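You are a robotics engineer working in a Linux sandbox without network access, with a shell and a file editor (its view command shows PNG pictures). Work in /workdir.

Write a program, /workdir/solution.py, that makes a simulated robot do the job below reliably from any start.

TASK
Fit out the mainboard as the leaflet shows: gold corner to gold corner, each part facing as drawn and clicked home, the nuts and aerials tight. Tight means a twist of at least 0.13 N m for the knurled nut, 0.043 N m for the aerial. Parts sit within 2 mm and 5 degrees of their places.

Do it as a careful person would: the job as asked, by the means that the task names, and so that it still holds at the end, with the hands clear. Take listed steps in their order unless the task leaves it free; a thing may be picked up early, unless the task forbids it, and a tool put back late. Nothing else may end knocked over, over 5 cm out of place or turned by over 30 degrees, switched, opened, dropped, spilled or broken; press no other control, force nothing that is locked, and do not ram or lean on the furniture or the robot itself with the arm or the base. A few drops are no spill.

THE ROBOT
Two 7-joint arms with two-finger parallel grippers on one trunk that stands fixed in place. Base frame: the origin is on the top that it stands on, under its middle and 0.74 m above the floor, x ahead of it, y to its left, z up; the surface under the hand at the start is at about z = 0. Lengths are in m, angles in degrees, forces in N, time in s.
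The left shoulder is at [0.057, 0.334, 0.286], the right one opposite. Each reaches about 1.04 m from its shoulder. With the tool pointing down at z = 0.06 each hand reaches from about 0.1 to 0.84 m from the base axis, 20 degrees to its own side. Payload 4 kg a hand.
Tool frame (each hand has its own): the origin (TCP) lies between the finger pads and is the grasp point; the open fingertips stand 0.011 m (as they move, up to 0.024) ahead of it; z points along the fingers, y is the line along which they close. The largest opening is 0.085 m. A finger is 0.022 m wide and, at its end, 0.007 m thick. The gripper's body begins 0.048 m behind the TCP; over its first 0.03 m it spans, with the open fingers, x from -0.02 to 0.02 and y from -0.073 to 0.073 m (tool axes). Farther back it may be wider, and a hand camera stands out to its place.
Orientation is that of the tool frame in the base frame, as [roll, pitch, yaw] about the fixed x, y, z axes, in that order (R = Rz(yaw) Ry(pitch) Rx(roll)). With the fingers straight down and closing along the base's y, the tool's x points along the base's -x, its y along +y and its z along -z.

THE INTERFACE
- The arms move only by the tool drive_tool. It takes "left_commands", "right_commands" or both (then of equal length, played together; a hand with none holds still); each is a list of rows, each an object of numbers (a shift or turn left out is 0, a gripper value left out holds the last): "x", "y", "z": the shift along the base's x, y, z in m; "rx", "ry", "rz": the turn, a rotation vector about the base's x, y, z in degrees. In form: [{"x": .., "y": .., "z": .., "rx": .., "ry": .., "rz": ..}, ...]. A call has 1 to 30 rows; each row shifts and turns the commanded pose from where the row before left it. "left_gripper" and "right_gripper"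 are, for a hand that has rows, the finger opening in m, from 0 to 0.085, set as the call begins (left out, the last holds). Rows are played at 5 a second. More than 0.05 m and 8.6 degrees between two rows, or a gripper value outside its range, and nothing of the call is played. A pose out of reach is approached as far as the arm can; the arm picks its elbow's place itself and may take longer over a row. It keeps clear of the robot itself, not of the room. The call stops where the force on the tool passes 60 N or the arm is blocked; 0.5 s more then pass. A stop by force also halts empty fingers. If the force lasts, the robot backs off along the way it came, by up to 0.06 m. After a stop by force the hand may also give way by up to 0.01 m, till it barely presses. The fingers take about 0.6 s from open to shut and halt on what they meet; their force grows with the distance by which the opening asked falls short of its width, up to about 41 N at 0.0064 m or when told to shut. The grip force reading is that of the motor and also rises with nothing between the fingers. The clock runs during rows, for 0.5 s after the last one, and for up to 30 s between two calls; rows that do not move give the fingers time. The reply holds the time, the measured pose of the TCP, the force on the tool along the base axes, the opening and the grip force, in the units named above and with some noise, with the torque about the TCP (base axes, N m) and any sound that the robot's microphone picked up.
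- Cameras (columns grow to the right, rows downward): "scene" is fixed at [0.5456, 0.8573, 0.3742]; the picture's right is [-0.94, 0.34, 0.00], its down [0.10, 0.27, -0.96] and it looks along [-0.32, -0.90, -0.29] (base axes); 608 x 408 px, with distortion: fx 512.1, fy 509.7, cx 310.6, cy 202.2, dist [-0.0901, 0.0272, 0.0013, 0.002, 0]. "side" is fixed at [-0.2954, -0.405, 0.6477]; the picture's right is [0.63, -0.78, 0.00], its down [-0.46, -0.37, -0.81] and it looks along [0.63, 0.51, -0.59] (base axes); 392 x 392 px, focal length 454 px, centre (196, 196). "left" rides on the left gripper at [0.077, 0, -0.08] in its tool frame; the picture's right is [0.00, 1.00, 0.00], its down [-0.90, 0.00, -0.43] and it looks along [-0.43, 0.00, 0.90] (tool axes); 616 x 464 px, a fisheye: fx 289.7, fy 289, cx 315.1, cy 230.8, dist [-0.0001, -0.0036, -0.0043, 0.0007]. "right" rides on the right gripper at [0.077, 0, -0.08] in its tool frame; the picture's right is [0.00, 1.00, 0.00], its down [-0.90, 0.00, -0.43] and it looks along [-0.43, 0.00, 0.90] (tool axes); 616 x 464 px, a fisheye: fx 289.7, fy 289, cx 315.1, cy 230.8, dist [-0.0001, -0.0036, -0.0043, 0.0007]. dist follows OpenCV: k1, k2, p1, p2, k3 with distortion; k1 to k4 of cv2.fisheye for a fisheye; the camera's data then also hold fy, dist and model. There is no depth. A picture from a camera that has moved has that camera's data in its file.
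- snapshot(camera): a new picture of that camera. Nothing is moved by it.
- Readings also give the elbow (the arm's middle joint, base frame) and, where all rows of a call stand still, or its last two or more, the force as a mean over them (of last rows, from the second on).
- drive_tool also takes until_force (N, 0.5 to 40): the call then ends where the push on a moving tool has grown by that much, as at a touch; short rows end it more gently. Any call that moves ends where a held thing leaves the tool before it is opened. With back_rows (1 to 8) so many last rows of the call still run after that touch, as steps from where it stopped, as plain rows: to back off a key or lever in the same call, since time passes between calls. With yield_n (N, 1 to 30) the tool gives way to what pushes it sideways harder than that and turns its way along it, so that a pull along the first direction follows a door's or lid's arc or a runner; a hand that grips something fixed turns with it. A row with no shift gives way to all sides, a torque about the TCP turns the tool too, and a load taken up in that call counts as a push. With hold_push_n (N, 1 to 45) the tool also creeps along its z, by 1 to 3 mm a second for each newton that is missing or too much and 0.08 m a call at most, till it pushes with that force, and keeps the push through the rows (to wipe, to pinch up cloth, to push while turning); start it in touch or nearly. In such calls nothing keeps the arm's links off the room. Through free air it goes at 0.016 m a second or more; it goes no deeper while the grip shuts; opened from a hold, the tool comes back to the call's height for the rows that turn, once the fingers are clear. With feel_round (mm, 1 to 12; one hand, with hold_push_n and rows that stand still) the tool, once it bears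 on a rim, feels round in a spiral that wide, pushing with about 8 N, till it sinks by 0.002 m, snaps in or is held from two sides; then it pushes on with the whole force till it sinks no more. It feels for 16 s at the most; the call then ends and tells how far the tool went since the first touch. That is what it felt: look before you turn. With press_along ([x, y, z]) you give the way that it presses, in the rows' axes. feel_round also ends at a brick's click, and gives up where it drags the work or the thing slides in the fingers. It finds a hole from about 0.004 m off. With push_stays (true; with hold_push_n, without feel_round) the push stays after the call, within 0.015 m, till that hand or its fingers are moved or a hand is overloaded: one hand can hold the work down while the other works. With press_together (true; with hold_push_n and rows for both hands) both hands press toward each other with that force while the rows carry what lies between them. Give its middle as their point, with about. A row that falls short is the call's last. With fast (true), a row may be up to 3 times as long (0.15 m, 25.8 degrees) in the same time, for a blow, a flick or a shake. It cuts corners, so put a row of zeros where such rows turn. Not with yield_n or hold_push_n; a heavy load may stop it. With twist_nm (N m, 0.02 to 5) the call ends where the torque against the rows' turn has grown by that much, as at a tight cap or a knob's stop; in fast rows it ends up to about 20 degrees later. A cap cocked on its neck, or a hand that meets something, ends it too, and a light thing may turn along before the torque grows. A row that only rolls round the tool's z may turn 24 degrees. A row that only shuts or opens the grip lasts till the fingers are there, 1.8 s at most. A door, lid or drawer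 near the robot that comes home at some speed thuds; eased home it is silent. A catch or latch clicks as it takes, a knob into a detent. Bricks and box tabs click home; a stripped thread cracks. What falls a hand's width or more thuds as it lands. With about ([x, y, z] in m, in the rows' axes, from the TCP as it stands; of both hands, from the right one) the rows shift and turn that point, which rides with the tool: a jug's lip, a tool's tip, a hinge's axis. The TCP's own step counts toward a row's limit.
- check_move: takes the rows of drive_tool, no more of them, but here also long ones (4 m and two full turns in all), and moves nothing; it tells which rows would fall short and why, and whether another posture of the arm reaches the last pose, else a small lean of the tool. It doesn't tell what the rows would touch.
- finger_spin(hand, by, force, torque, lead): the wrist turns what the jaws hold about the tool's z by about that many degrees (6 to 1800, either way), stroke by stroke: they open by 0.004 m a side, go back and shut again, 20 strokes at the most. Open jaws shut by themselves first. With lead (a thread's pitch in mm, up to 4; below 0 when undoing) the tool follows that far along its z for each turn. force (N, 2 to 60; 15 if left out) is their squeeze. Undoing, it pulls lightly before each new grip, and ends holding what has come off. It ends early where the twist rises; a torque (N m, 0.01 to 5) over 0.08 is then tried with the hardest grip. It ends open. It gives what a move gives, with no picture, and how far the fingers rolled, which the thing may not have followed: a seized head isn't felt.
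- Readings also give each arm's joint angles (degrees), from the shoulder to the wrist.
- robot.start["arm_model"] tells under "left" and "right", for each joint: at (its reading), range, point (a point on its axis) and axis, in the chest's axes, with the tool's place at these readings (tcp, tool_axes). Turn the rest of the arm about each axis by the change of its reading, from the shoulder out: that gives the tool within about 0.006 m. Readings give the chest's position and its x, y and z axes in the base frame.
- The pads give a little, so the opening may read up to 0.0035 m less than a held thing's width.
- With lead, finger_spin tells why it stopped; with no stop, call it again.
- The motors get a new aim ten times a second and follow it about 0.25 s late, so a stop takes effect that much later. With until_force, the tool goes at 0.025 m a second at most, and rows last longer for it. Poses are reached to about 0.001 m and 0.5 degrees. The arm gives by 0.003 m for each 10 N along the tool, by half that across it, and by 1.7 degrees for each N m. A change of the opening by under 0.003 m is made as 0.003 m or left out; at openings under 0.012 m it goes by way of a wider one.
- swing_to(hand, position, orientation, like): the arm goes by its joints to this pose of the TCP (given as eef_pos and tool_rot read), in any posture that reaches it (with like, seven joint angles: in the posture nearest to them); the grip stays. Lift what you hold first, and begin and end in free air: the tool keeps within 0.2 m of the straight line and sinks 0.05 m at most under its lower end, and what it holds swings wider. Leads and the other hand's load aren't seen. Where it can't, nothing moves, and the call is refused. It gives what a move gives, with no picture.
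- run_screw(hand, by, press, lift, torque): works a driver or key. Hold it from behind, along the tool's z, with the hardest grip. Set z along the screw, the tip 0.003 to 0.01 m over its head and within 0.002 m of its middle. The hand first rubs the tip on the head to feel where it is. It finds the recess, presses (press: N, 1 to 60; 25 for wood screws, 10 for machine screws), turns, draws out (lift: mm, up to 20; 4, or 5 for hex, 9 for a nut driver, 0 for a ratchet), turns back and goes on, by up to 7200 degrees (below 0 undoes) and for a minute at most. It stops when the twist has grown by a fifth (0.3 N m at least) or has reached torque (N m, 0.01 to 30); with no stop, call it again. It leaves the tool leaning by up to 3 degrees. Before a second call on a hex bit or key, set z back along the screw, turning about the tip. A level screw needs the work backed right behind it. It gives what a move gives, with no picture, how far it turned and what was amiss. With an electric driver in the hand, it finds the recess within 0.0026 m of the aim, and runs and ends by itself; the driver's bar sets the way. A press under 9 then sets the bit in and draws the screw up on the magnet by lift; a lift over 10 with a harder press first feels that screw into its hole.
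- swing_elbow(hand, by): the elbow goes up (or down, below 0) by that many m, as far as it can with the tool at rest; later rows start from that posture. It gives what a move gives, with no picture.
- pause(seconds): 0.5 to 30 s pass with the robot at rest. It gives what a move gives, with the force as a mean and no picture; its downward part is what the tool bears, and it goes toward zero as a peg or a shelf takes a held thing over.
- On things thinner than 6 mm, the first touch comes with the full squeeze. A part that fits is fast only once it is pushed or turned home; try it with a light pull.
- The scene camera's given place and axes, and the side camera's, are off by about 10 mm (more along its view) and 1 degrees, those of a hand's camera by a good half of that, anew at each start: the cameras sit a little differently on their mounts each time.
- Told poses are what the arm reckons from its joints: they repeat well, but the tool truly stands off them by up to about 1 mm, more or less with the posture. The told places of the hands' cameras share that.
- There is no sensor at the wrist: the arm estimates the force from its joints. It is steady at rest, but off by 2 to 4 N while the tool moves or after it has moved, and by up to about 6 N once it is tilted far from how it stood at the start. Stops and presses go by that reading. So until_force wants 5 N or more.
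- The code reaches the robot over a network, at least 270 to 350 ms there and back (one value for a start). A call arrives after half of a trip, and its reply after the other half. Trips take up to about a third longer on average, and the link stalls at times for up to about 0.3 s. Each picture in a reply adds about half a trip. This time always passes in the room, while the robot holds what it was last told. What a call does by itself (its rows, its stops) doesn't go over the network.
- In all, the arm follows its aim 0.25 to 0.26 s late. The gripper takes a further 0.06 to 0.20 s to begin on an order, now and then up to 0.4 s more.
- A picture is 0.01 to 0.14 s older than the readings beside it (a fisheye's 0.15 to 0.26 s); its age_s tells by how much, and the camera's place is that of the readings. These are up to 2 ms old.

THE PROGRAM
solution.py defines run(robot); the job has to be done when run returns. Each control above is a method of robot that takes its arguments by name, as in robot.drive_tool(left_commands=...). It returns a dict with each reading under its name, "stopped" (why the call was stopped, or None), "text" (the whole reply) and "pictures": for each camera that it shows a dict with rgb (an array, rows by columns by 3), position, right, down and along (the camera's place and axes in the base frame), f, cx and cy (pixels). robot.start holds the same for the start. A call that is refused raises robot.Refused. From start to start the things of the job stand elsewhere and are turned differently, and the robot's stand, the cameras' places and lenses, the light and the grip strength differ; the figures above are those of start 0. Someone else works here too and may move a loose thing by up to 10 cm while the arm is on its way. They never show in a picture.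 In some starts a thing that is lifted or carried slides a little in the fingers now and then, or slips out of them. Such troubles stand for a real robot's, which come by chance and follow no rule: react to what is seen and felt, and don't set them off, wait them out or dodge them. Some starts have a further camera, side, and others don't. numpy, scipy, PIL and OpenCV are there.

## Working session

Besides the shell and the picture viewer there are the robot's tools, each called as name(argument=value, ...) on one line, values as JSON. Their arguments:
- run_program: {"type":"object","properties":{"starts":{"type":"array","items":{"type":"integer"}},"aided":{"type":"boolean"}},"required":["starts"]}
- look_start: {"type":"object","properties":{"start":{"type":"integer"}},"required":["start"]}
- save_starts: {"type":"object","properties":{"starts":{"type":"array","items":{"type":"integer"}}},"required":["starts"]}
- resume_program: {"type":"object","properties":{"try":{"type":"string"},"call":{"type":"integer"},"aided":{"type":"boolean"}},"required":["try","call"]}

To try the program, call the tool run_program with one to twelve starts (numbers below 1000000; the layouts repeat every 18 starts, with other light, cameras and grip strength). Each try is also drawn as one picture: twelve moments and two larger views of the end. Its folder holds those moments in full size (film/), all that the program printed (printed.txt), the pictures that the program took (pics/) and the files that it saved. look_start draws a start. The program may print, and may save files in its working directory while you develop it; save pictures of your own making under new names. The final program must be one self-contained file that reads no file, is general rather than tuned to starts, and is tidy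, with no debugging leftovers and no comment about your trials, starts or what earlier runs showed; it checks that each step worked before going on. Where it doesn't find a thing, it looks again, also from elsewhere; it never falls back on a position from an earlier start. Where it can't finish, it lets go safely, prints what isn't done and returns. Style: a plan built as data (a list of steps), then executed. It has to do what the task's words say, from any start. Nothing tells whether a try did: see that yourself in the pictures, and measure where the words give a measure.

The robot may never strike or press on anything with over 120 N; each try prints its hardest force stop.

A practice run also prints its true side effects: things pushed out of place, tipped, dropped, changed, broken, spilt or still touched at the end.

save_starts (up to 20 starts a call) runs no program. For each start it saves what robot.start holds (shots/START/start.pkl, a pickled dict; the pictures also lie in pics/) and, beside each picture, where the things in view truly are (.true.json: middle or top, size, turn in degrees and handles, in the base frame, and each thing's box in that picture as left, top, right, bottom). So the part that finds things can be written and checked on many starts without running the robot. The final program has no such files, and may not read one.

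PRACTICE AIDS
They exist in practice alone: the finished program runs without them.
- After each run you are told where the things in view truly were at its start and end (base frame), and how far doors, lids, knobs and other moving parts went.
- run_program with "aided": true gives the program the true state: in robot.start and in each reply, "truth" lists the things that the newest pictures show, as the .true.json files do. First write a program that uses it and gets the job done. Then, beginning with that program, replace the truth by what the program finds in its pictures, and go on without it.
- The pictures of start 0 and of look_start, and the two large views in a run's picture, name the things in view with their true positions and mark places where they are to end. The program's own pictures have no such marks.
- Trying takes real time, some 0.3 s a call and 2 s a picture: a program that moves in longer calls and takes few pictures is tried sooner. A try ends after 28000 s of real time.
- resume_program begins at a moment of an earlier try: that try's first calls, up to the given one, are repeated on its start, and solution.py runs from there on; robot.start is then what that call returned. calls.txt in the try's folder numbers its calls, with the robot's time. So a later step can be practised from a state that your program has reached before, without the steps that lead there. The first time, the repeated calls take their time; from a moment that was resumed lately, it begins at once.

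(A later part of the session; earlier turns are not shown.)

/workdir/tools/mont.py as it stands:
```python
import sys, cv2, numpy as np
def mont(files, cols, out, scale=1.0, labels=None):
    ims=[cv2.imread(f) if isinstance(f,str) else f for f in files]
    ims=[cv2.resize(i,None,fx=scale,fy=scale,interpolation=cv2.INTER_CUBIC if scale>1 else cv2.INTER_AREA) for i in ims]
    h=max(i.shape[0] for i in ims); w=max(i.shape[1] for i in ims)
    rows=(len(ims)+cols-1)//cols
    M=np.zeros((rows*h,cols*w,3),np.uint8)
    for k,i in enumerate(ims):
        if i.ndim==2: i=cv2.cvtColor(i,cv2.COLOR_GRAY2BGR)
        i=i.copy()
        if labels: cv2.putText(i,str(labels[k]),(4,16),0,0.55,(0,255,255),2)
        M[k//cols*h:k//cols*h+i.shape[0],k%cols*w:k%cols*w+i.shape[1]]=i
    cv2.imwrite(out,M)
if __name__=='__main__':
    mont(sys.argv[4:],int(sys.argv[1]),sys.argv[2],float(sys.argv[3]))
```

View /workdir/tmp/m.png

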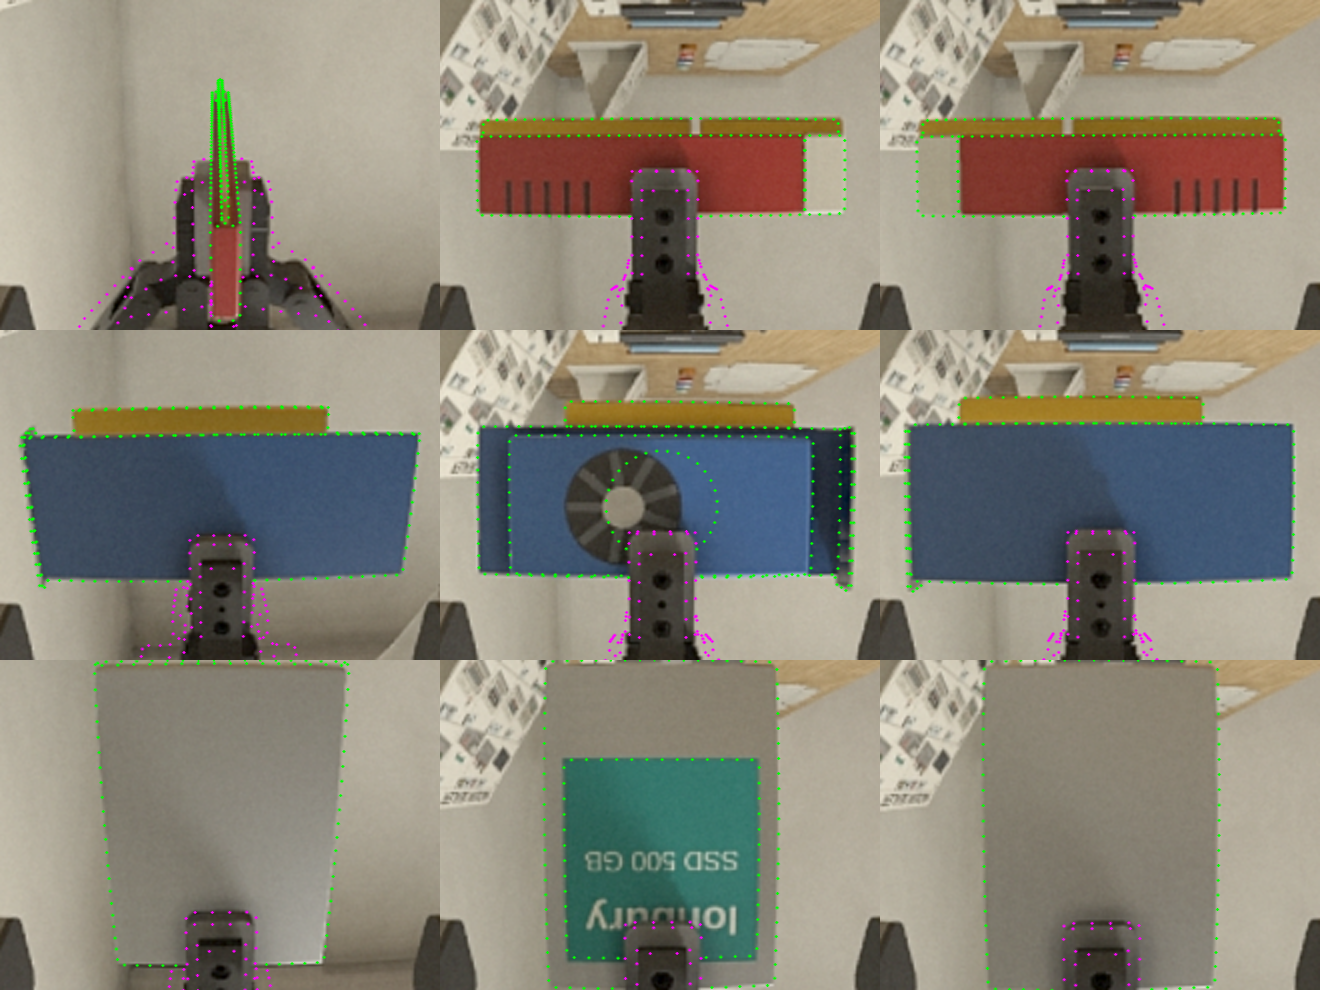

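```bash
cd /workdir; ls; ls src tools tmp | head -120; wc -l src/*; cat src/10_geom.py src/20_kin.py
```

```text
pics
runs
shots
solution.py
src
start0
tmp
tools
src:
10_geom.py
20_kin.py
30_shape.py
40_things.py
50_see.py

tmp:
c3.pkl
e1.py
e2.py
e3.py
e4.py
e5.py
e6.py
m.png
t1.py
t2.py

tools:
b8.py
base.py
calib.py
cam.py
exp.py
exp2.py
lib.py
meas.py
mkexp.sh
mont.py
pk.py
side.py
truth.py
vis.py
   88 src/10_geom.py
   74 src/20_kin.py
  150 src/30_shape.py
   70 src/40_things.py
  192 src/50_see.py
  574 total
import itertools
from collections import namedtuple
from functools import lru_cache

import cv2
import numpy as np
from scipy.ndimage import gaussian_filter1d
from scipy.optimize import least_squares
from scipy.spatial.transform import Rotation

MM = 0.001
HANDS = ("left", "right")
OTHER = {"left": "right", "right": "left"}


class Trouble(Exception):
    """A step went wrong in a way that a fresh attempt may put right."""


# ---------------------------------------------------------------- poses (4 x 4, metres)

def shift(x=0.0, y=0.0, z=0.0):
    pose = np.eye(4)
    pose[:3, 3] = x, y, z
    return pose


def shift_mm(x=0.0, y=0.0, z=0.0):
    return shift(x * MM, y * MM, z * MM)


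def turn(axis, degrees):
    pose = np.eye(4)
    i, j = {"x": (1, 2), "y": (2, 0), "z": (0, 1)}[axis]
    c, s = np.cos(np.radians(degrees)), np.sin(np.radians(degrees))
    pose[i, i], pose[i, j], pose[j, i], pose[j, j] = c, -s, s, c
    return pose


def pose_of(position, rotation):
    pose = np.eye(4)
    pose[:3, :3], pose[:3, 3] = rotation, position
    return pose


def inv(pose):
    return pose_of(-pose[:3, :3].T @ pose[:3, 3], pose[:3, :3].T)


def apply(pose, points):
    return np.asarray(points, float) @ pose[:3, :3].T + pose[:3, 3]


def twist_pose(twist):
    """The pose that a shift (m) and a rotation vector (rad) make."""
    return pose_of(twist[:3], cv2.Rodrigues(np.array(twist[3:6], float))[0])


def pose_twist(pose):
    return np.r_[pose[:3, 3], Rotation.from_matrix(pose[:3, :3]).as_rotvec()]


def apart(a, b):
    """Distance (m) and angle (degrees) between two poses."""
    twist = pose_twist(inv(a) @ b)
    return np.linalg.norm(twist[:3]), np.degrees(np.linalg.norm(twist[3:]))


def yaw_of(pose):
    return np.degrees(np.arctan2(pose[1, 0], pose[0, 0]))


def unit(vectors):
    vectors = np.asarray(vectors, float)
    return vectors / (np.linalg.norm(vectors, axis=-1, keepdims=True) + 1e-12)


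def raised(pose, height):
    return shift(z=height) @ pose


def tool_pose(reply, hand):
    rotation = Rotation.from_euler("xyz", reply[hand + "_tool_rot"], degrees=True)
    return pose_of(reply[hand + "_eef_pos"], rotation.as_matrix())


DOWN = turn("y", 180)


# ---------------------------------------------------------------- arm kinematics

class Chain:
    """One arm's joints, to choose postures with the elbow high and no joint near its stop."""

    def __init__(self, start, hand):
        model = start["arm_model"][hand]
        chest = pose_of(start["chest position"], np.array(start["chest axes"]).T)
        self.side = 1 if hand == "left" else -1
        self.zero = np.radians(model["at"])
        self.limits = np.radians(model["range"])
        self.points = apply(chest, model["point"])
        self.axes = unit(np.array(model["axis"]) @ chest[:3, :3].T)
        self.tool = chest @ pose_of(model["tcp"], Rotation.from_matrix(np.array(model["tool_axes"]).T).as_matrix())
        self.cross = np.array([np.cross(np.eye(3), axis) for axis in self.axes])

    def forward(self, q):
        """Tool rotations and positions, joint points and joint axes for rows of joint angles."""
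        rotation, offset = np.tile(np.eye(3), (len(q), 1, 1)), np.zeros((len(q), 3))
        points, axes = [], []
        for k, cross in enumerate(self.cross):
            points.append(rotation @ self.points[k] + offset)
            axes.append(rotation @ self.axes[k])
            angle = (q[:, k] - self.zero[k])[:, None, None]
            rotation = rotation @ (np.eye(3) + np.sin(angle) * cross + (1 - np.cos(angle)) * (cross @ cross))
            offset = points[k] - rotation @ self.points[k]
        return (rotation @ self.tool[:3, :3], rotation @ self.tool[:3, 3] + offset,
                np.stack(points, 1), np.stack(axes, 1))

    def solve(self, target, seeds, rounds=25):
        """Joint angles that reach the target from each seed, and which of them got there."""
        q = np.array(seeds, float)
        freedom = np.array([1, 1, 0.15, 1, 1, 1, 1])
        for _ in range(rounds):
            rotation, position, points, axes = self.forward(q)
            spin = Rotation.from_matrix(target[:3, :3] @ rotation.transpose(0, 2, 1)).as_rotvec()
            error = np.c_[target[:3, 3] - position, 0.3 * spin]
            miss = np.linalg.norm(error, axis=1)
            if miss.max() < 3e-4:
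                break
            jac = np.concatenate([np.cross(axes, position[:, None] - points), 0.3 * axes], 2) * freedom[:, None]
            gram = jac.transpose(0, 2, 1) @ jac + 2e-4 * np.eye(6)
            step = (jac @ np.linalg.solve(gram, error[..., None]))[..., 0] * freedom
            q += step / np.maximum(1, np.abs(step).max(1, keepdims=True) / 0.6)
        return q, miss < 1e-3

    def strain(self, q):
        """How awkward postures are; infinite where they are not to be used."""
        margin = np.degrees(np.minimum(q - self.limits[:, 0], self.limits[:, 1] - q))
        points = self.forward(q)[2]
        elbow = points[:, 3]
        cost = (np.clip(1 - margin / 22, 0, None) ** 2).sum(1) * 3
        cost += np.clip(0.58 - elbow[:, 2], 0, None) * 4 + np.clip(0.22 - self.side * elbow[:, 1], 0, None) * 8
        cost += np.clip(1 - np.abs(np.degrees(q[:, 5])) / 20, 0, None) + 0.5 * (q[:, 5] < 0)
        cost += np.clip(1 - np.degrees(q[:, 3]) / 35, 0, None) * 3
        return np.where((margin.min(1) > 3) & (elbow[:, 2] > 0.27), cost, np.inf)

    def postures(self, poses):
        """Postures for the first pose from which the arm can pass through the others, easiest first."""
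        reach = poses[0][:3, 3] - 0.25 * poses[0][:3, 2] - self.points[1]
        heading = np.arctan2(reach[1], reach[0]) * self.axes[0][2]
        seeds = [[heading - 0.7 * np.radians(swivel), 0.6, np.radians(swivel), 1.7, -0.5 * np.radians(swivel), 1.0, spin]
                 for swivel in (45, 20, 0, -20, -45, -70, -95) for spin in (-1.5, 1.5)]
        q, reached = self.solve(poses[0], seeds)
        q = (q[reached] + np.pi) % (2 * np.pi) - np.pi
        if not len(q):
            return []
        cost, walk = self.strain(q), q
        for pose in poses[1:]:
            walk, reached = self.solve(pose, walk, 10)
            cost = np.maximum(cost, np.where(reached, self.strain(walk), np.inf))
        return [(cost[k], q[k]) for k in np.argsort(cost) if np.isfinite(cost[k])]
```

```bash
cd /workdir; cat src/30_shape.py src/40_things.py
```

```text
# ---------------------------------------------------------------- shapes made of convex prisms

# A colour is a band of chroma (red over green, green over blue; logarithms, with the table's wood at
# zero) between two ends, the band's width, and a range of lightness (logarithm, the wood again at zero).
COLOURS = {
    "wood": (-0.01, -0.02, 0.10, 0.12, 0.045, -1.2, 0.5),
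    "grey": (-0.13, -0.24, -0.07, -0.14, 0.06, -1.3, -0.2),
    "black": (-0.13, -0.24, -0.03, -0.08, 0.08, -3.0, -0.9),
    "white": (-0.12, -0.22, -0.05, -0.10, 0.05, -0.3, 1.0),
    "metal": (-0.14, -0.24, -0.05, -0.09, 0.06, -1.3, 1.0),
    "green": (-0.45, -0.10, -1.20, 0.10, 0.13, -2.0, 0.1),
    "blue": (-0.40, -0.55, -0.85, -0.85, 0.13, -2.0, 0.1),
    "red": (0.45, -0.20, 1.20, -0.10, 0.14, -2.0, 0.1),
    "orange": (0.30, 0.35, 0.85, 0.70, 0.13, -1.5, 0.4),
    "gold": (0.00, 0.40, 0.25, 1.20, 0.11, -1.3, 0.5),
}
COLOUR_TABLE = np.array(list(COLOURS.values()), np.float32)
WOOD = list(COLOURS).index("wood")

Prism = namedtuple("Prism", "outline low high colour axis sharp")
Edges = namedtuple("Edges", "points tangents first second colours")
Skin = namedtuple("Skin", "points normals colours")
Body = namedtuple("Body", "shape pose")


def prism(outline, extent, colour, axis=2, sharp=True):
    """A convex outline (mm, in the two axes that follow the given one) drawn out along an axis."""
    outline = np.array(outline, float)
    (ax, ay), (bx, by) = outline[1] - outline[0], outline[2] - outline[1]
    outline = outline if ax * by > ay * bx else outline[::-1]
    return Prism(outline * MM, min(extent) * MM, max(extent) * MM, list(COLOURS).index(colour), axis, sharp)


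def box(x, y, z, colour, sharp=True):
    return prism([(x[0], y[0]), (x[1], y[0]), (x[1], y[1]), (x[0], y[1])], z, colour, sharp=sharp)


def span(middle, size):
    return middle - size / 2, middle + size / 2


def rod(middle, radius, extent, colour, axis=2, sharp=True):
    angles = np.arange(16) * np.pi / 8
    return prism(middle + 1.006 * radius * np.c_[np.cos(angles), np.sin(angles)], extent, colour, axis, sharp)


def walls(x, y, z, thickness, colour):
    return [box((x[0], x[0] + thickness), y, z, colour), box((x[1] - thickness, x[1]), y, z, colour),
            box(x, (y[0], y[0] + thickness), z, colour), box(x, (y[1] - thickness, y[1]), z, colour)]


def spaced(start, end, spacing):
    """Evenly spaced points between two ends, half a step away from each."""
    count = max(1, int(round(np.linalg.norm(np.subtract(end, start)) / spacing)))
    return start + np.multiply.outer((np.arange(count) + 0.5) / count, np.subtract(end, start))


def select(samples, rows):
    return type(samples)(*(column[rows] for column in samples))


def prism_samples(solid, spacing):
    """The corners, bounding planes, edge samples and skin samples of one prism."""
    outline, up = solid.outline, np.array([0.0, 0.0, 1.0])
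    along = unit(np.roll(outline, -1, 0) - outline)
    sides = np.c_[along[:, 1], -along[:, 0], np.zeros(len(outline))]
    below, above = (np.c_[outline, np.full(len(outline), z)] for z in (solid.low, solid.high))
    normals = np.r_[sides, [-up, up]]
    offsets = np.r_[(sides * below).sum(1), -solid.low, solid.high]
    edges, skin = [], []
    for k, side in enumerate(sides):
        after = (k + 1) % len(sides)
        lines = [(below[k], below[after], -up), (above[k], above[after], up), (below[k], above[k], sides[k - 1])]
        for start, end, other in lines:
            if solid.sharp and np.linalg.norm(end - start) > 1.05 * MM:
                edges += [(point, unit(end - start), side, other) for point in spaced(start, end, spacing)]
        for foot in spaced(below[k], below[after], spacing):
            skin += [(point, side) for point in spaced(foot, foot + up * (solid.high - solid.low), spacing)]
    for xy in itertools.product(*(spaced(low, high, spacing) for low, high in zip(outline.min(0), outline.max(0)))):
        if (sides[:, :2] @ xy < offsets[:-2]).all():
            skin += [((*xy, solid.low), -up), ((*xy, solid.high), up)]
    order = np.roll([0, 1, 2], solid.axis + 1)
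    return (np.r_[below, above][:, order], np.c_[normals[:, order], offsets],
            np.array(edges).reshape(-1, 4, 3)[..., order], np.array(skin)[..., order])


class Shape:
    """A rigid thing's geometry: planes for sight lines and clearances, samples to match with pictures."""

    def __init__(self, solids, spacing):
        corners, planes, edges, skin = zip(*(prism_samples(solid, spacing * MM) for solid in solids))
        colours = np.array([solid.colour for solid in solids])
        self.corners, self.planes = np.concatenate(corners), np.concatenate(planes)
        self.firsts = np.cumsum([0] + [len(group) for group in planes[:-1]])
        self.middle = (self.corners.min(0) + self.corners.max(0)) / 2
        self.size = np.ptp(self.corners, axis=0)
        owners = np.repeat(np.arange(len(solids)), [len(group) for group in edges])
        self.edges = Edges(*np.concatenate(edges).transpose(1, 0, 2), colours[owners])
        depths = self.depths(self.edges.points)
        depths[np.arange(len(owners)), owners] = 1
        seam = (depths < 1e-5) & (colours == colours[owners][:, None])
        self.edges = select(self.edges, ~seam.any(1) & (depths.min(1) > -1e-5))
        self.skin = Skin(*np.concatenate(skin).transpose(1, 0, 2), np.repeat(colours, [len(group) for group in skin]))
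        self.skin = select(self.skin, self.depths(self.skin.points + 0.1 * MM * self.skin.normals).min(1) > 0)
        self.cloud = np.r_[self.corners, self.edges.points, self.skin.points]

    def depths(self, points):
        """How far each point lies outside each prism (negative inside)."""
        return np.maximum.reduceat(points @ self.planes[:, :3].T - self.planes[:, 3], self.firsts, axis=-1)

    def hides(self, eye, points):
        """Whether the sight line from the eye to each point passes through the shape."""
        near = (self.planes[:, :3] @ eye - self.planes[:, 3] + 0.04 * MM).astype(np.float32)
        far = (points @ self.planes[:, :3].T - self.planes[:, 3] + 0.04 * MM).astype(np.float32)
        crossing = near / (near - far + np.float32(1e-12))
        enter = np.where(near > 0, np.where(far < 0, crossing, 2), 0)
        leave = np.where((near <= 0) & (far > 0), crossing, 1)
        return (np.maximum.reduceat(enter, self.firsts, axis=1) < np.minimum.reduceat(leave, self.firsts, axis=1)).any(1)


def middle_of(body):
    return apply(body.pose, body.shape.middle)


def finger_reach(opening):
    """How far the fingertips stand ahead of the TCP at an opening (both in mm)."""
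    return np.sqrt(57.5 ** 2 - (opening / 2 - 5.7) ** 2) - 33.5


@lru_cache(maxsize=None)
def gripper_shape(opening, with_camera=True):
    """The gripper in its tool frame, at an opening in whole mm."""
    gap, tip = opening / 2, finger_reach(opening)
    solids = [box((-38, 38), (-45, 45), (-200, -64), "black")]
    for side in (-1, 1):
        back = [(gap, tip - 6), (gap + 13, tip - 6), (gap + 15, tip - 36), (gap, tip - 36)]
        link = [(gap + 1, tip - 36), (gap + 16, tip - 35), (gap + 33, tip - 47), (gap + 33, tip - 58), (gap + 1, tip - 50)]
        crank = [(gap + 1, tip - 44), (gap + 33, tip - 50), (max(64, gap + 33), -58), (64, -80), (6, -80), (5, -62)]
        solids += [box((-11, 11), (side * gap, side * (gap + 7)), (tip - 37.5, tip), "black")]
        solids += [prism(cv2.convexHull(np.float32(outline) * np.float32([side, 1]))[:, 0], span(0, width), "black", 0)
                   for outline, width in ((back, 15), (link, 27), (crank, 39))]
    if with_camera:
        solids.append(box((38, 98), (-21, 21), (-112, -64), "black"))
    return Shape(solids, 6)


def gripper(pose, opening, with_camera=True):
    return Body(gripper_shape(int(round(opening / MM)), with_camera), pose)


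# ---------------------------------------------------------------- the things of the job (mm)
# The board's origin is under the middle of its stand. A part's origin is under its middle, and its
# axes are the board's once it is fitted.

BOARD = Shape([
    box(span(0, 270), span(0, 190), (0, 6.5), "grey"),
    box((-125, 78), span(0, 170), (16, 17.6), "green"),
    *walls(span(-62, 48.7), span(16, 48.7), (17.6, 24.5), 3.8, "white"),
    box(span(-62, 42), span(16, 42), (17.6, 21.8), "white", sharp=False),
    box(span(-62, 35.3), span(16, 35.3), (21.8, 22), "gold"),
    *[rod((-62, y), 3, (17.6, 42), "metal", sharp=False) for y in (-42, 74)],
    *[box(span(x, 8.3), (-56.5, 80.3), (17.6, 25), "black") for x in (0, 25)],
    *[box(span(x, 7.4), (80.3, 84.7), (17.6, 29.6), "white") for x in (0, 25)],
    *walls(span(63, 16.7), span(35, 57.8), (17.6, 30), 2.8, "white"),
    box(span(63, 12), span(35, 53), (17.6, 20), "white", sharp=False),
    box(span(63, 20), span(-32.5, 25), (17.6, 22.6), "metal"),
    box(span(-60.4, 92), span(-73, 9.8), (17.6, 27), "blue"),
    box(span(-114, 22), span(22.2, 104), (17.6, 33.6), "metal"),
    *[rod((-114, y), 3, (33.6, 42), "gold") for y in (-12, 62)],
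    box(span(110, 30), span(-55, 30), (6.5, 19.6), "grey"),
    box(span(110, 15), span(-55, 9.3), (19.6, 27.7), "metal"),
    box(span(110, 13), span(40, 77), (6.5, 26), "black"),
], 5)

PROCESSOR = Shape([
    box(span(0, 40), span(0, 40), (0, 1.6), "green"),
    box(span(0, 35), span(0, 35), (1.6, 6), "white"),
    prism([(-17, -17), (-5, -17), (-17, -5)], (6, 6.1), "gold", sharp=False),
], 2.5)

HEAT_SINK = Shape([
    box(span(0, 35), span(0, 35), (0, 2), "orange", sharp=False),
    box(span(0, 18), span(0, 134), (2, 5), "metal"),
    box(span(0, 54), span(0, 54), (2, 32), "metal"),
], 4)

NUT = Shape([rod((0, 0), 6.5, (0, 17), "metal"), rod((0, 0), 10, (17, 28), "metal")], 2.5)

FAN = Shape([box(span(0, 50), span(0, 50), (0, 14), "black"), rod((0, 0), 8, (14, 14.6), "orange")], 3.5)

MEMORY = Shape([
    box(span(0, 1.6), span(0, 128), (0, 6), "gold"),
    box(span(0, 7.2), (-65.5, 50.5), (6, 34), "red"),
    box(span(0, 7.2), (50.5, 65.5), (6, 34), "white"),
], 3.5)

POWER_MODULE = Shape([
    box(span(0, 10), span(0, 51), (0, 12), "white"),
    box(span(0, 8), span(0, 51), (12, 38), "gold"),
    *[box((-5, -4), span(y, 11), (19, 31), "grey") for y in (-16, 0, 16)],
], 3)

CARD = Shape([
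    box(span(-7, 84), span(6.45, 1.6), (0, 9), "gold"),
    box((-67, 68), span(6.45, 1.6), (9, 64), "blue"),
    box(span(0, 105), (-7.25, 5.65), (13, 61), "blue"),
    box((-68, -67), (-7.25, 8.5), (9, 68), "metal"),
    rod((37, 0), 19, (-7.5, -7.25), "black", axis=1),
], 4.5)

STICK = Shape([box(span(0, 12), span(0, 4.6), (0, 7), "metal"), box(span(0, 17), span(0, 8), (7, 42), "orange")], 2.5)

DRIVE = Shape([
    box(span(0, 7), span(0, 70), (0, 100), "grey"),
    box((-3.6, -3.5), span(0, 58), (30, 90), "green"),
], 4.5)

AERIAL = Shape([rod((0, 0), 6, (0, 10), "gold"), rod((0, 0), 6, (10, 70), "black")], 3.5)
```

```bash
cd /workdir; cat src/50_see.py tools/lib.py tmp/t2.py
```

```text
# ---------------------------------------------------------------- pictures

NOMINAL_MOUNT = pose_of([0.077, 0.0, -0.0795], Rotation.from_euler("xyz", [-25.5, 0, 90], degrees=True).as_matrix())


def likeness(tints, colours):
    """How well pixels (lightness and chroma) match colours, from 0 to 1."""
    a0, b0, a1, b1, width, dark, light = np.moveaxis(COLOUR_TABLE[colours], -1, 0)
    a, b, da, db = tints[..., 1] - a0, tints[..., 2] - b0, a1 - a0, b1 - b0
    along = np.clip((a * da + b * db) / (da * da + db * db), 0, 1)
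    shade = np.maximum(np.maximum(dark - tints[..., 0], tints[..., 0] - light), 0) / 0.25
    return np.exp(-0.5 * (((a - along * da) ** 2 + (b - along * db) ** 2) / width ** 2 + shade ** 2))


def log_channels(rgb, blur, floor):
    logs = np.log(cv2.GaussianBlur(rgb.astype(np.float32), (0, 0), blur) + floor)
    return np.dstack([logs.mean(2), logs[..., 0] - logs[..., 1], logs[..., 1] - logs[..., 2]])


class Eye:
    """A hand's camera: its lens, how it sits on the gripper, and how it shows the table's wood."""

    def __init__(self, picture):
        self.focal = np.array([picture["f"], picture["fy"]])
        self.centre = np.array([picture["cx"], picture["cy"]])
        self.bend = [float(k) for k in picture["dist"]]
        self.mount = NOMINAL_MOUNT
        self.casts = []

    def stretch(self, angle):
        square = angle * angle
        return 1 + square * (self.bend[0] + square * (self.bend[1] + square * (self.bend[2] + square * self.bend[3])))

    def pixels(self, points):
        radius = np.hypot(points[..., 0], points[..., 1]) + 1e-9
        angle = np.minimum(np.arctan2(radius, points[..., 2]), 1.5)
        return points[..., :2] * (angle * self.stretch(angle) / radius)[..., None] * self.focal + self.centre

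    def rays(self, pixels):
        flat = (pixels - self.centre) / self.focal
        radius = angle = np.linalg.norm(flat, axis=-1) + 1e-9
        for _ in range(4):
            angle = radius / self.stretch(angle)
        return np.concatenate([flat * (np.sin(angle) / radius)[..., None], np.cos(angle)[..., None]], -1)

    def wood_in(self, channels):
        """The wood's lightness in this picture and its chroma in this camera."""
        samples = channels[20:380:4, 70:550:4].reshape(-1, 3)
        samples = samples[samples[:, 0] > np.percentile(samples[:, 0], 30)]
        chroma = np.array([0.17, 0.31])
        for width in (0.08, 0.06, 0.04, 0.03, 0.03, 0.03):
            weights = np.exp(-0.5 * ((samples[:, 1:] - chroma) ** 2).sum(1) / width ** 2) + 1e-9
            chroma = weights @ samples[:, 1:] / weights.sum()
        self.casts.append([*chroma, weights.mean()])
        casts = np.array(self.casts)
        return np.r_[weights @ samples[:, 0] / weights.sum(), np.average(casts[:, :2], 0, casts[:, 2] ** 2)]


class View:
    """One picture, with the pose and opening of the hand that took it."""

    def __init__(self, eye, picture, tcp, opening):
        axes = Rotation.from_matrix(np.array([picture["right"], picture["down"], picture["along"]]).T).as_matrix()
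        self.eye = eye
        self.tool = pose_of(tcp, axes @ NOMINAL_MOUNT[:3, :3].T)
        self.fingers = gripper(self.tool, opening, with_camera=False)
        self.tones = log_channels(picture["rgb"], 0.7, 22)
        channels = log_channels(picture["rgb"], 0.8, 5)
        self.tints = channels - eye.wood_in(channels).astype(np.float32)
        rows, columns = self.tints.shape[:2]
        grid = np.dstack(np.meshgrid(np.arange(columns), np.arange(rows)))
        self.lit = np.linalg.norm(grid - eye.centre, axis=2) < 1.02 * eye.focal[0]
        self.lit[:5] = self.lit[-5:] = self.lit[:, :5] = self.lit[:, -5:] = False
        coarse = grid[4::8, 4::8]
        hidden = self.fingers.shape.hides(eye.mount[:3, 3], apply(eye.mount, eye.rays(coarse.reshape(-1, 2))))
        hidden = cv2.dilate(hidden.reshape(coarse.shape[:2]).astype(np.uint8), np.ones((3, 3), np.uint8))
        self.clear = self.lit & (cv2.resize(hidden, (columns, rows), interpolation=cv2.INTER_NEAREST) == 0)

    @property
    def camera(self):
        return self.tool @ self.eye.mount

    def pixels(self, points):
        return self.eye.pixels(apply(inv(self.camera), points))

    def index(self, pixels):
        rows, columns = self.lit.shape
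        return (np.clip(pixels[..., 1] + 0.5, 0, rows - 1).astype(int),
                np.clip(pixels[..., 0] + 0.5, 0, columns - 1).astype(int))

    def shows(self, points, bodies):
        """Which points are in the picture with neither the fingers nor one of the bodies before them."""
        eye = self.camera[:3, 3]
        seen = self.lit[self.index(self.pixels(points))]
        ends = points + 0.6 * MM * unit(eye - points)
        for body in (self.fingers, *bodies):
            if seen.any():
                back = inv(body.pose)
                seen[seen] = ~body.shape.hides(apply(back, eye), apply(back, ends[seen]))
        return seen


# ---------------------------------------------------------------- fitting a shape to pictures

Fit = namedtuple("Fit", "pose score outline colour spread")


def edge_candidates(view, body, others, reach):
    """For each edge sample in sight: where it is, how it moves in the picture, and the picture's edges nearby."""
    edges, turned = body.shape.edges, body.pose[:3, :3].T
    points = apply(body.pose, edges.points)
    sight = unit(view.camera[:3, 3] - points)
    first, second = edges.first @ turned, edges.second @ turned
    facing = np.c_[(first * sight).sum(1), (second * sight).sum(1)]
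    contour = facing.min(1) <= 0
    rows = np.flatnonzero((facing.max(1) > 0) & (contour | ((first * second).sum(1) < 0.5)))
    rows = rows[view.shows(points[rows], [body, *others])]
    if not len(rows):
        return None
    points, contour = points[rows], contour[rows]
    pixels = view.pixels(points)
    motion = np.stack([view.pixels(points + step) - pixels for step in np.eye(3) * 1e-5], 2) / 1e-5
    along = np.einsum("nij,nj->ni", motion, edges.tangents[rows] @ turned)
    weights = np.linalg.norm(along, axis=1) / np.linalg.norm(motion, axis=(1, 2)) * np.where(contour, 1.4, 0.6)
    along = unit(along)
    across = along[:, ::-1] * [1, -1]
    across *= np.sign(np.einsum("ni,nij,nj->n", across, motion, (first + second)[rows]) + 1e-9)[:, None]
    steps = np.arange(-reach - 2, reach + 2.1, 0.5)
    line = (pixels[:, None] + across[:, None] * steps[:, None]).astype(np.float32)
    profile = sum(cv2.remap(view.tones, line + np.float32(k * along[:, None]), None, cv2.INTER_LINEAR)
                  for k in (-1.5, 0, 1.5)) / 3
    slope = np.linalg.norm(gaussian_filter1d(profile, 1.2, axis=1, order=1) * 2, axis=2)
    before, here, after = slope[:, 3:-5], slope[:, 4:-4], slope[:, 5:-3]
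    offsets = steps[4:-4] + np.clip(0.25 * (before - after) / np.minimum(before + after - 2 * here, -1e-9), -0.3, 0.3)
    match = likeness(view.tints[view.index(line)], edges.colours[rows][:, None])
    backing = 0.3 + 0.7 * match[:, :-8] * np.where(contour[:, None], 1 - 0.4 * match[:, 8:], 1)
    strength = ((here >= before) & (here > after)) * here ** 2 / (here ** 2 + 0.04 ** 2) * backing
    return points, np.einsum("ni,nij->nj", across, motion), offsets, strength, weights


def gather_edges(views, body, others, reach):
    found = [edge_candidates(view, body, others, reach) for view in views]
    found = [group for group in found if group]
    return [np.concatenate(column) for column in zip(*found)] if found else None


def colour_agreement(views, body, others):
    """How much of the skin in sight shows its colour; small marks count for more than their area."""
    skin, hits, areas = body.shape.skin, np.zeros(len(COLOURS)), np.zeros(len(COLOURS))
    points, normals = apply(body.pose, skin.points), skin.normals @ body.pose[:3, :3].T
    for view in views:
        facing = (normals * unit(view.camera[:3, 3] - points)).sum(1)
        rows = np.flatnonzero(facing > 0.15)
        rows = rows[::1 + len(rows) // 900]
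        rows = rows[view.shows(points[rows], [body, *others])]
        match = likeness(view.tints[view.index(view.pixels(points[rows]))], skin.colours[rows])
        hits += np.bincount(skin.colours[rows], facing[rows] * match, len(COLOURS))
        areas += np.bincount(skin.colours[rows], facing[rows], len(COLOURS))
    return (hits / np.sqrt(areas + 1e-9)).sum() / (np.sqrt(areas).sum() + 0.1)


def refine(body, views, slack, others=(), reaches=(5, 3), frame=None):
    """Move a body till its edges lie on the pictures' edges.

    slack is how far it may well be off: three shifts (mm) and three turns (degrees) in the axes of frame,
    by default the base's axes at the body's middle."""
    frame = shift(*middle_of(body)) if frame is None else frame
    prior = np.diag(1 / np.r_[np.multiply(slack[:3], MM), np.radians(slack[3:])] ** 2)
    twist, pose = np.zeros(6), body.pose
    for reach in reaches:
        found = gather_edges(views, Body(body.shape, pose), others, reach)
        if found is None:
            return Fit(body.pose, 0.0, 0.0, 0.0, np.array(slack, float))
        points, gradients, offsets, strength, weights = found
        gradients = gradients @ frame[:3, :3]
        jacobian = np.c_[gradients, np.cross(apply(inv(frame), points) - twist[:3], gradients)]
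        step = np.zeros(6)
        for width in np.geomspace(0.7 * reach, 0.7, 7):
            misses = offsets - (jacobian @ step)[:, None]
            votes = strength * np.exp(-0.5 * (misses / width) ** 2)
            votes *= (weights / (votes.sum(1) + 0.25))[:, None]
            information = (jacobian.T * votes.sum(1)) @ jacobian / 2 + prior
            step += np.linalg.solve(information, jacobian.T @ (votes * misses).sum(1) / 2 - prior @ (twist + step))
        twist += step
        pose = frame @ twist_pose(twist) @ inv(frame) @ body.pose
    support = (strength * np.exp(-0.5 * (offsets - (jacobian @ step)[:, None]) ** 2 / 0.9 ** 2)).max(1)
    outline = weights @ support / (weights.sum() + 2)
    colour = colour_agreement(views, Body(body.shape, pose), others)
    spread = np.sqrt(np.diag(np.linalg.inv(information))) / np.repeat([MM, np.radians(1)], 3)
    return Fit(pose, np.sqrt(outline * colour), outline, colour, spread)
import glob,pickle,sys,time
sys.path.insert(0,'/workdir/tools')
from mont import mont
for _f in sorted(glob.glob('/workdir/src/*.py')): exec(compile(open(_f).read(),_f,'exec'))
np.set_printoptions(precision=2,suppress=True,linewidth=190)
CAL8={'right':np.array([-2.8315,-4.7833,-2.6204,-4.4176,6.6179,2.6875])/1000,'left':np.array([5.2659,3.846,10.6876,-0.6184,8.8816,-4.9653])/1000}
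OFF8={'right':np.array([1.448,-1.018,-.334])/1000,'left':np.array([.154,.53,.03])/1000}
B8=shift(0.317,-0.003)@turn('z',-93.03)@shift_mm(-0.6,-0.15)
_eyes={}
def view8(f,h):
    d=pickle.load(open('/workdir/runs/'+f+'.pkl','rb')); pic=d['pic']; rd=d['rd']
    if h not in _eyes: _eyes[h]=Eye(pic); _eyes[h].mount=NOMINAL_MOUNT@twist_pose(CAL8[h])
    if h+'_eef_pos' in rd: p=rd[h+'_eef_pos']; w=rd[h+'_gripper_width']
    else: p=np.array(pic['position'])-OFF8[h]-np.array([pic['right'],pic['down'],pic['along']]).T@NOMINAL_MOUNT[:3,:3].T@NOMINAL_MOUNT[:3,3]; w=.085
    v=View(_eyes[h],pic,p,w); v.rgb=pic['rgb']; v.rd=rd; return v
def draw(v,bodies,others=(),size=None,at=None,zoom=2,gam=0.75,cols=((0,255,0),(255,0,255),(0,255,255),(255,255,0))):
    im=(255*(v.rgb[...,::-1]/255)**gam).astype(np.uint8); H,W=im.shape[:2]
    if size is None: x0,y0,w,h=0,0,W,H
    else:
        c=v.pixels(middle_of(bodies[0]) if at is None else np.array(at)); w,h=size if hasattr(size,'__len__') else (size,size)
        x0=int(np.clip(c[0]-w/2,0,W-w)); y0=int(np.clip(c[1]-h/2,0,H-h))
    im=cv2.resize(im[y0:y0+h,x0:x0+w],None,fx=zoom,fy=zoom,interpolation=cv2.INTER_CUBIC)
    for k,b in enumerate(bodies):
        keep=v.fingers
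        if b is v.fingers: v.fingers=Body(b.shape,shift(9,9,9))
        e=edge_candidates(v,b,[o for o in [*bodies,*others] if o is not b],2); v.fingers=keep
        if e is None: continue
        for p in (v.pixels(e[0])-[x0,y0]+.5)*zoom-.5: cv2.circle(im,(int(round(p[0]*8)),int(round(p[1]*8))),7,cols[k%len(cols)],-1,cv2.LINE_AA,3)
    return im
exec(open('/workdir/tools/lib.py').read())
P={'mem':('008','left',MEMORY,shift(.293,.174,.006)@turn('z',-90)),'usb':('008','left',STICK,shift(.359,.258,.006)@turn('z',-90)),'aer':('008','left',AERIAL,shift(.443,.22,.006)),
'ssd':('008','left',DRIVE,shift(.273,.26,.006)@turn('z',-90)),'gpu':('008','left',CARD,shift(.462,.023,.006)@turn('z',-90)),'cpu':('009','right',PROCESSOR,shift(.468,-.081,.018)@turn('z',-90)),
'sink':('009','right',HEAT_SINK,shift(.391,-.252,0)@turn('z',-5)),'fan':('009','right',FAN,shift(.121,-.05,0)@turn('z',-122))}
def held(n):
    run,h,S,T=P[n]; d=view8(f'{run}_start8/{n}_d',h); g=inv(tool_pose(d.rd,h))@T; vs=[]
    for k in range(8):
        v=view8(f'{run}_start8/{n}_s{k}',OTHER[h]); M=inv(tool_pose(v.rd,h)); v.tool=M@v.tool; v.fingers=Body(v.fingers.shape,v.tool); vs.append(v)
    G=gripper(np.eye(4),d.rd[h+'_gripper_width'])
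    f=refine(Body(S,g),vs,(3,3,3,2,2,2),[G],(6,3,2)); print(n,pose_twist(inv(g)@f.pose)*np.repeat([1000,57.3],3),np.array(f[1:4]))
    return vs,Body(S,f.pose),G
if __name__=='__main__':
    ims=[]
    for n,ks,sz in [a.split(':') for a in sys.argv[1:]]:
        vs,b,G=held(n); ims+=[draw(vs[int(k)],[b,G],size=(int(sz),int(sz)*3//4),zoom=440/int(sz)) for k in ks]
    mont(ims,3,'tmp/m.png')
```

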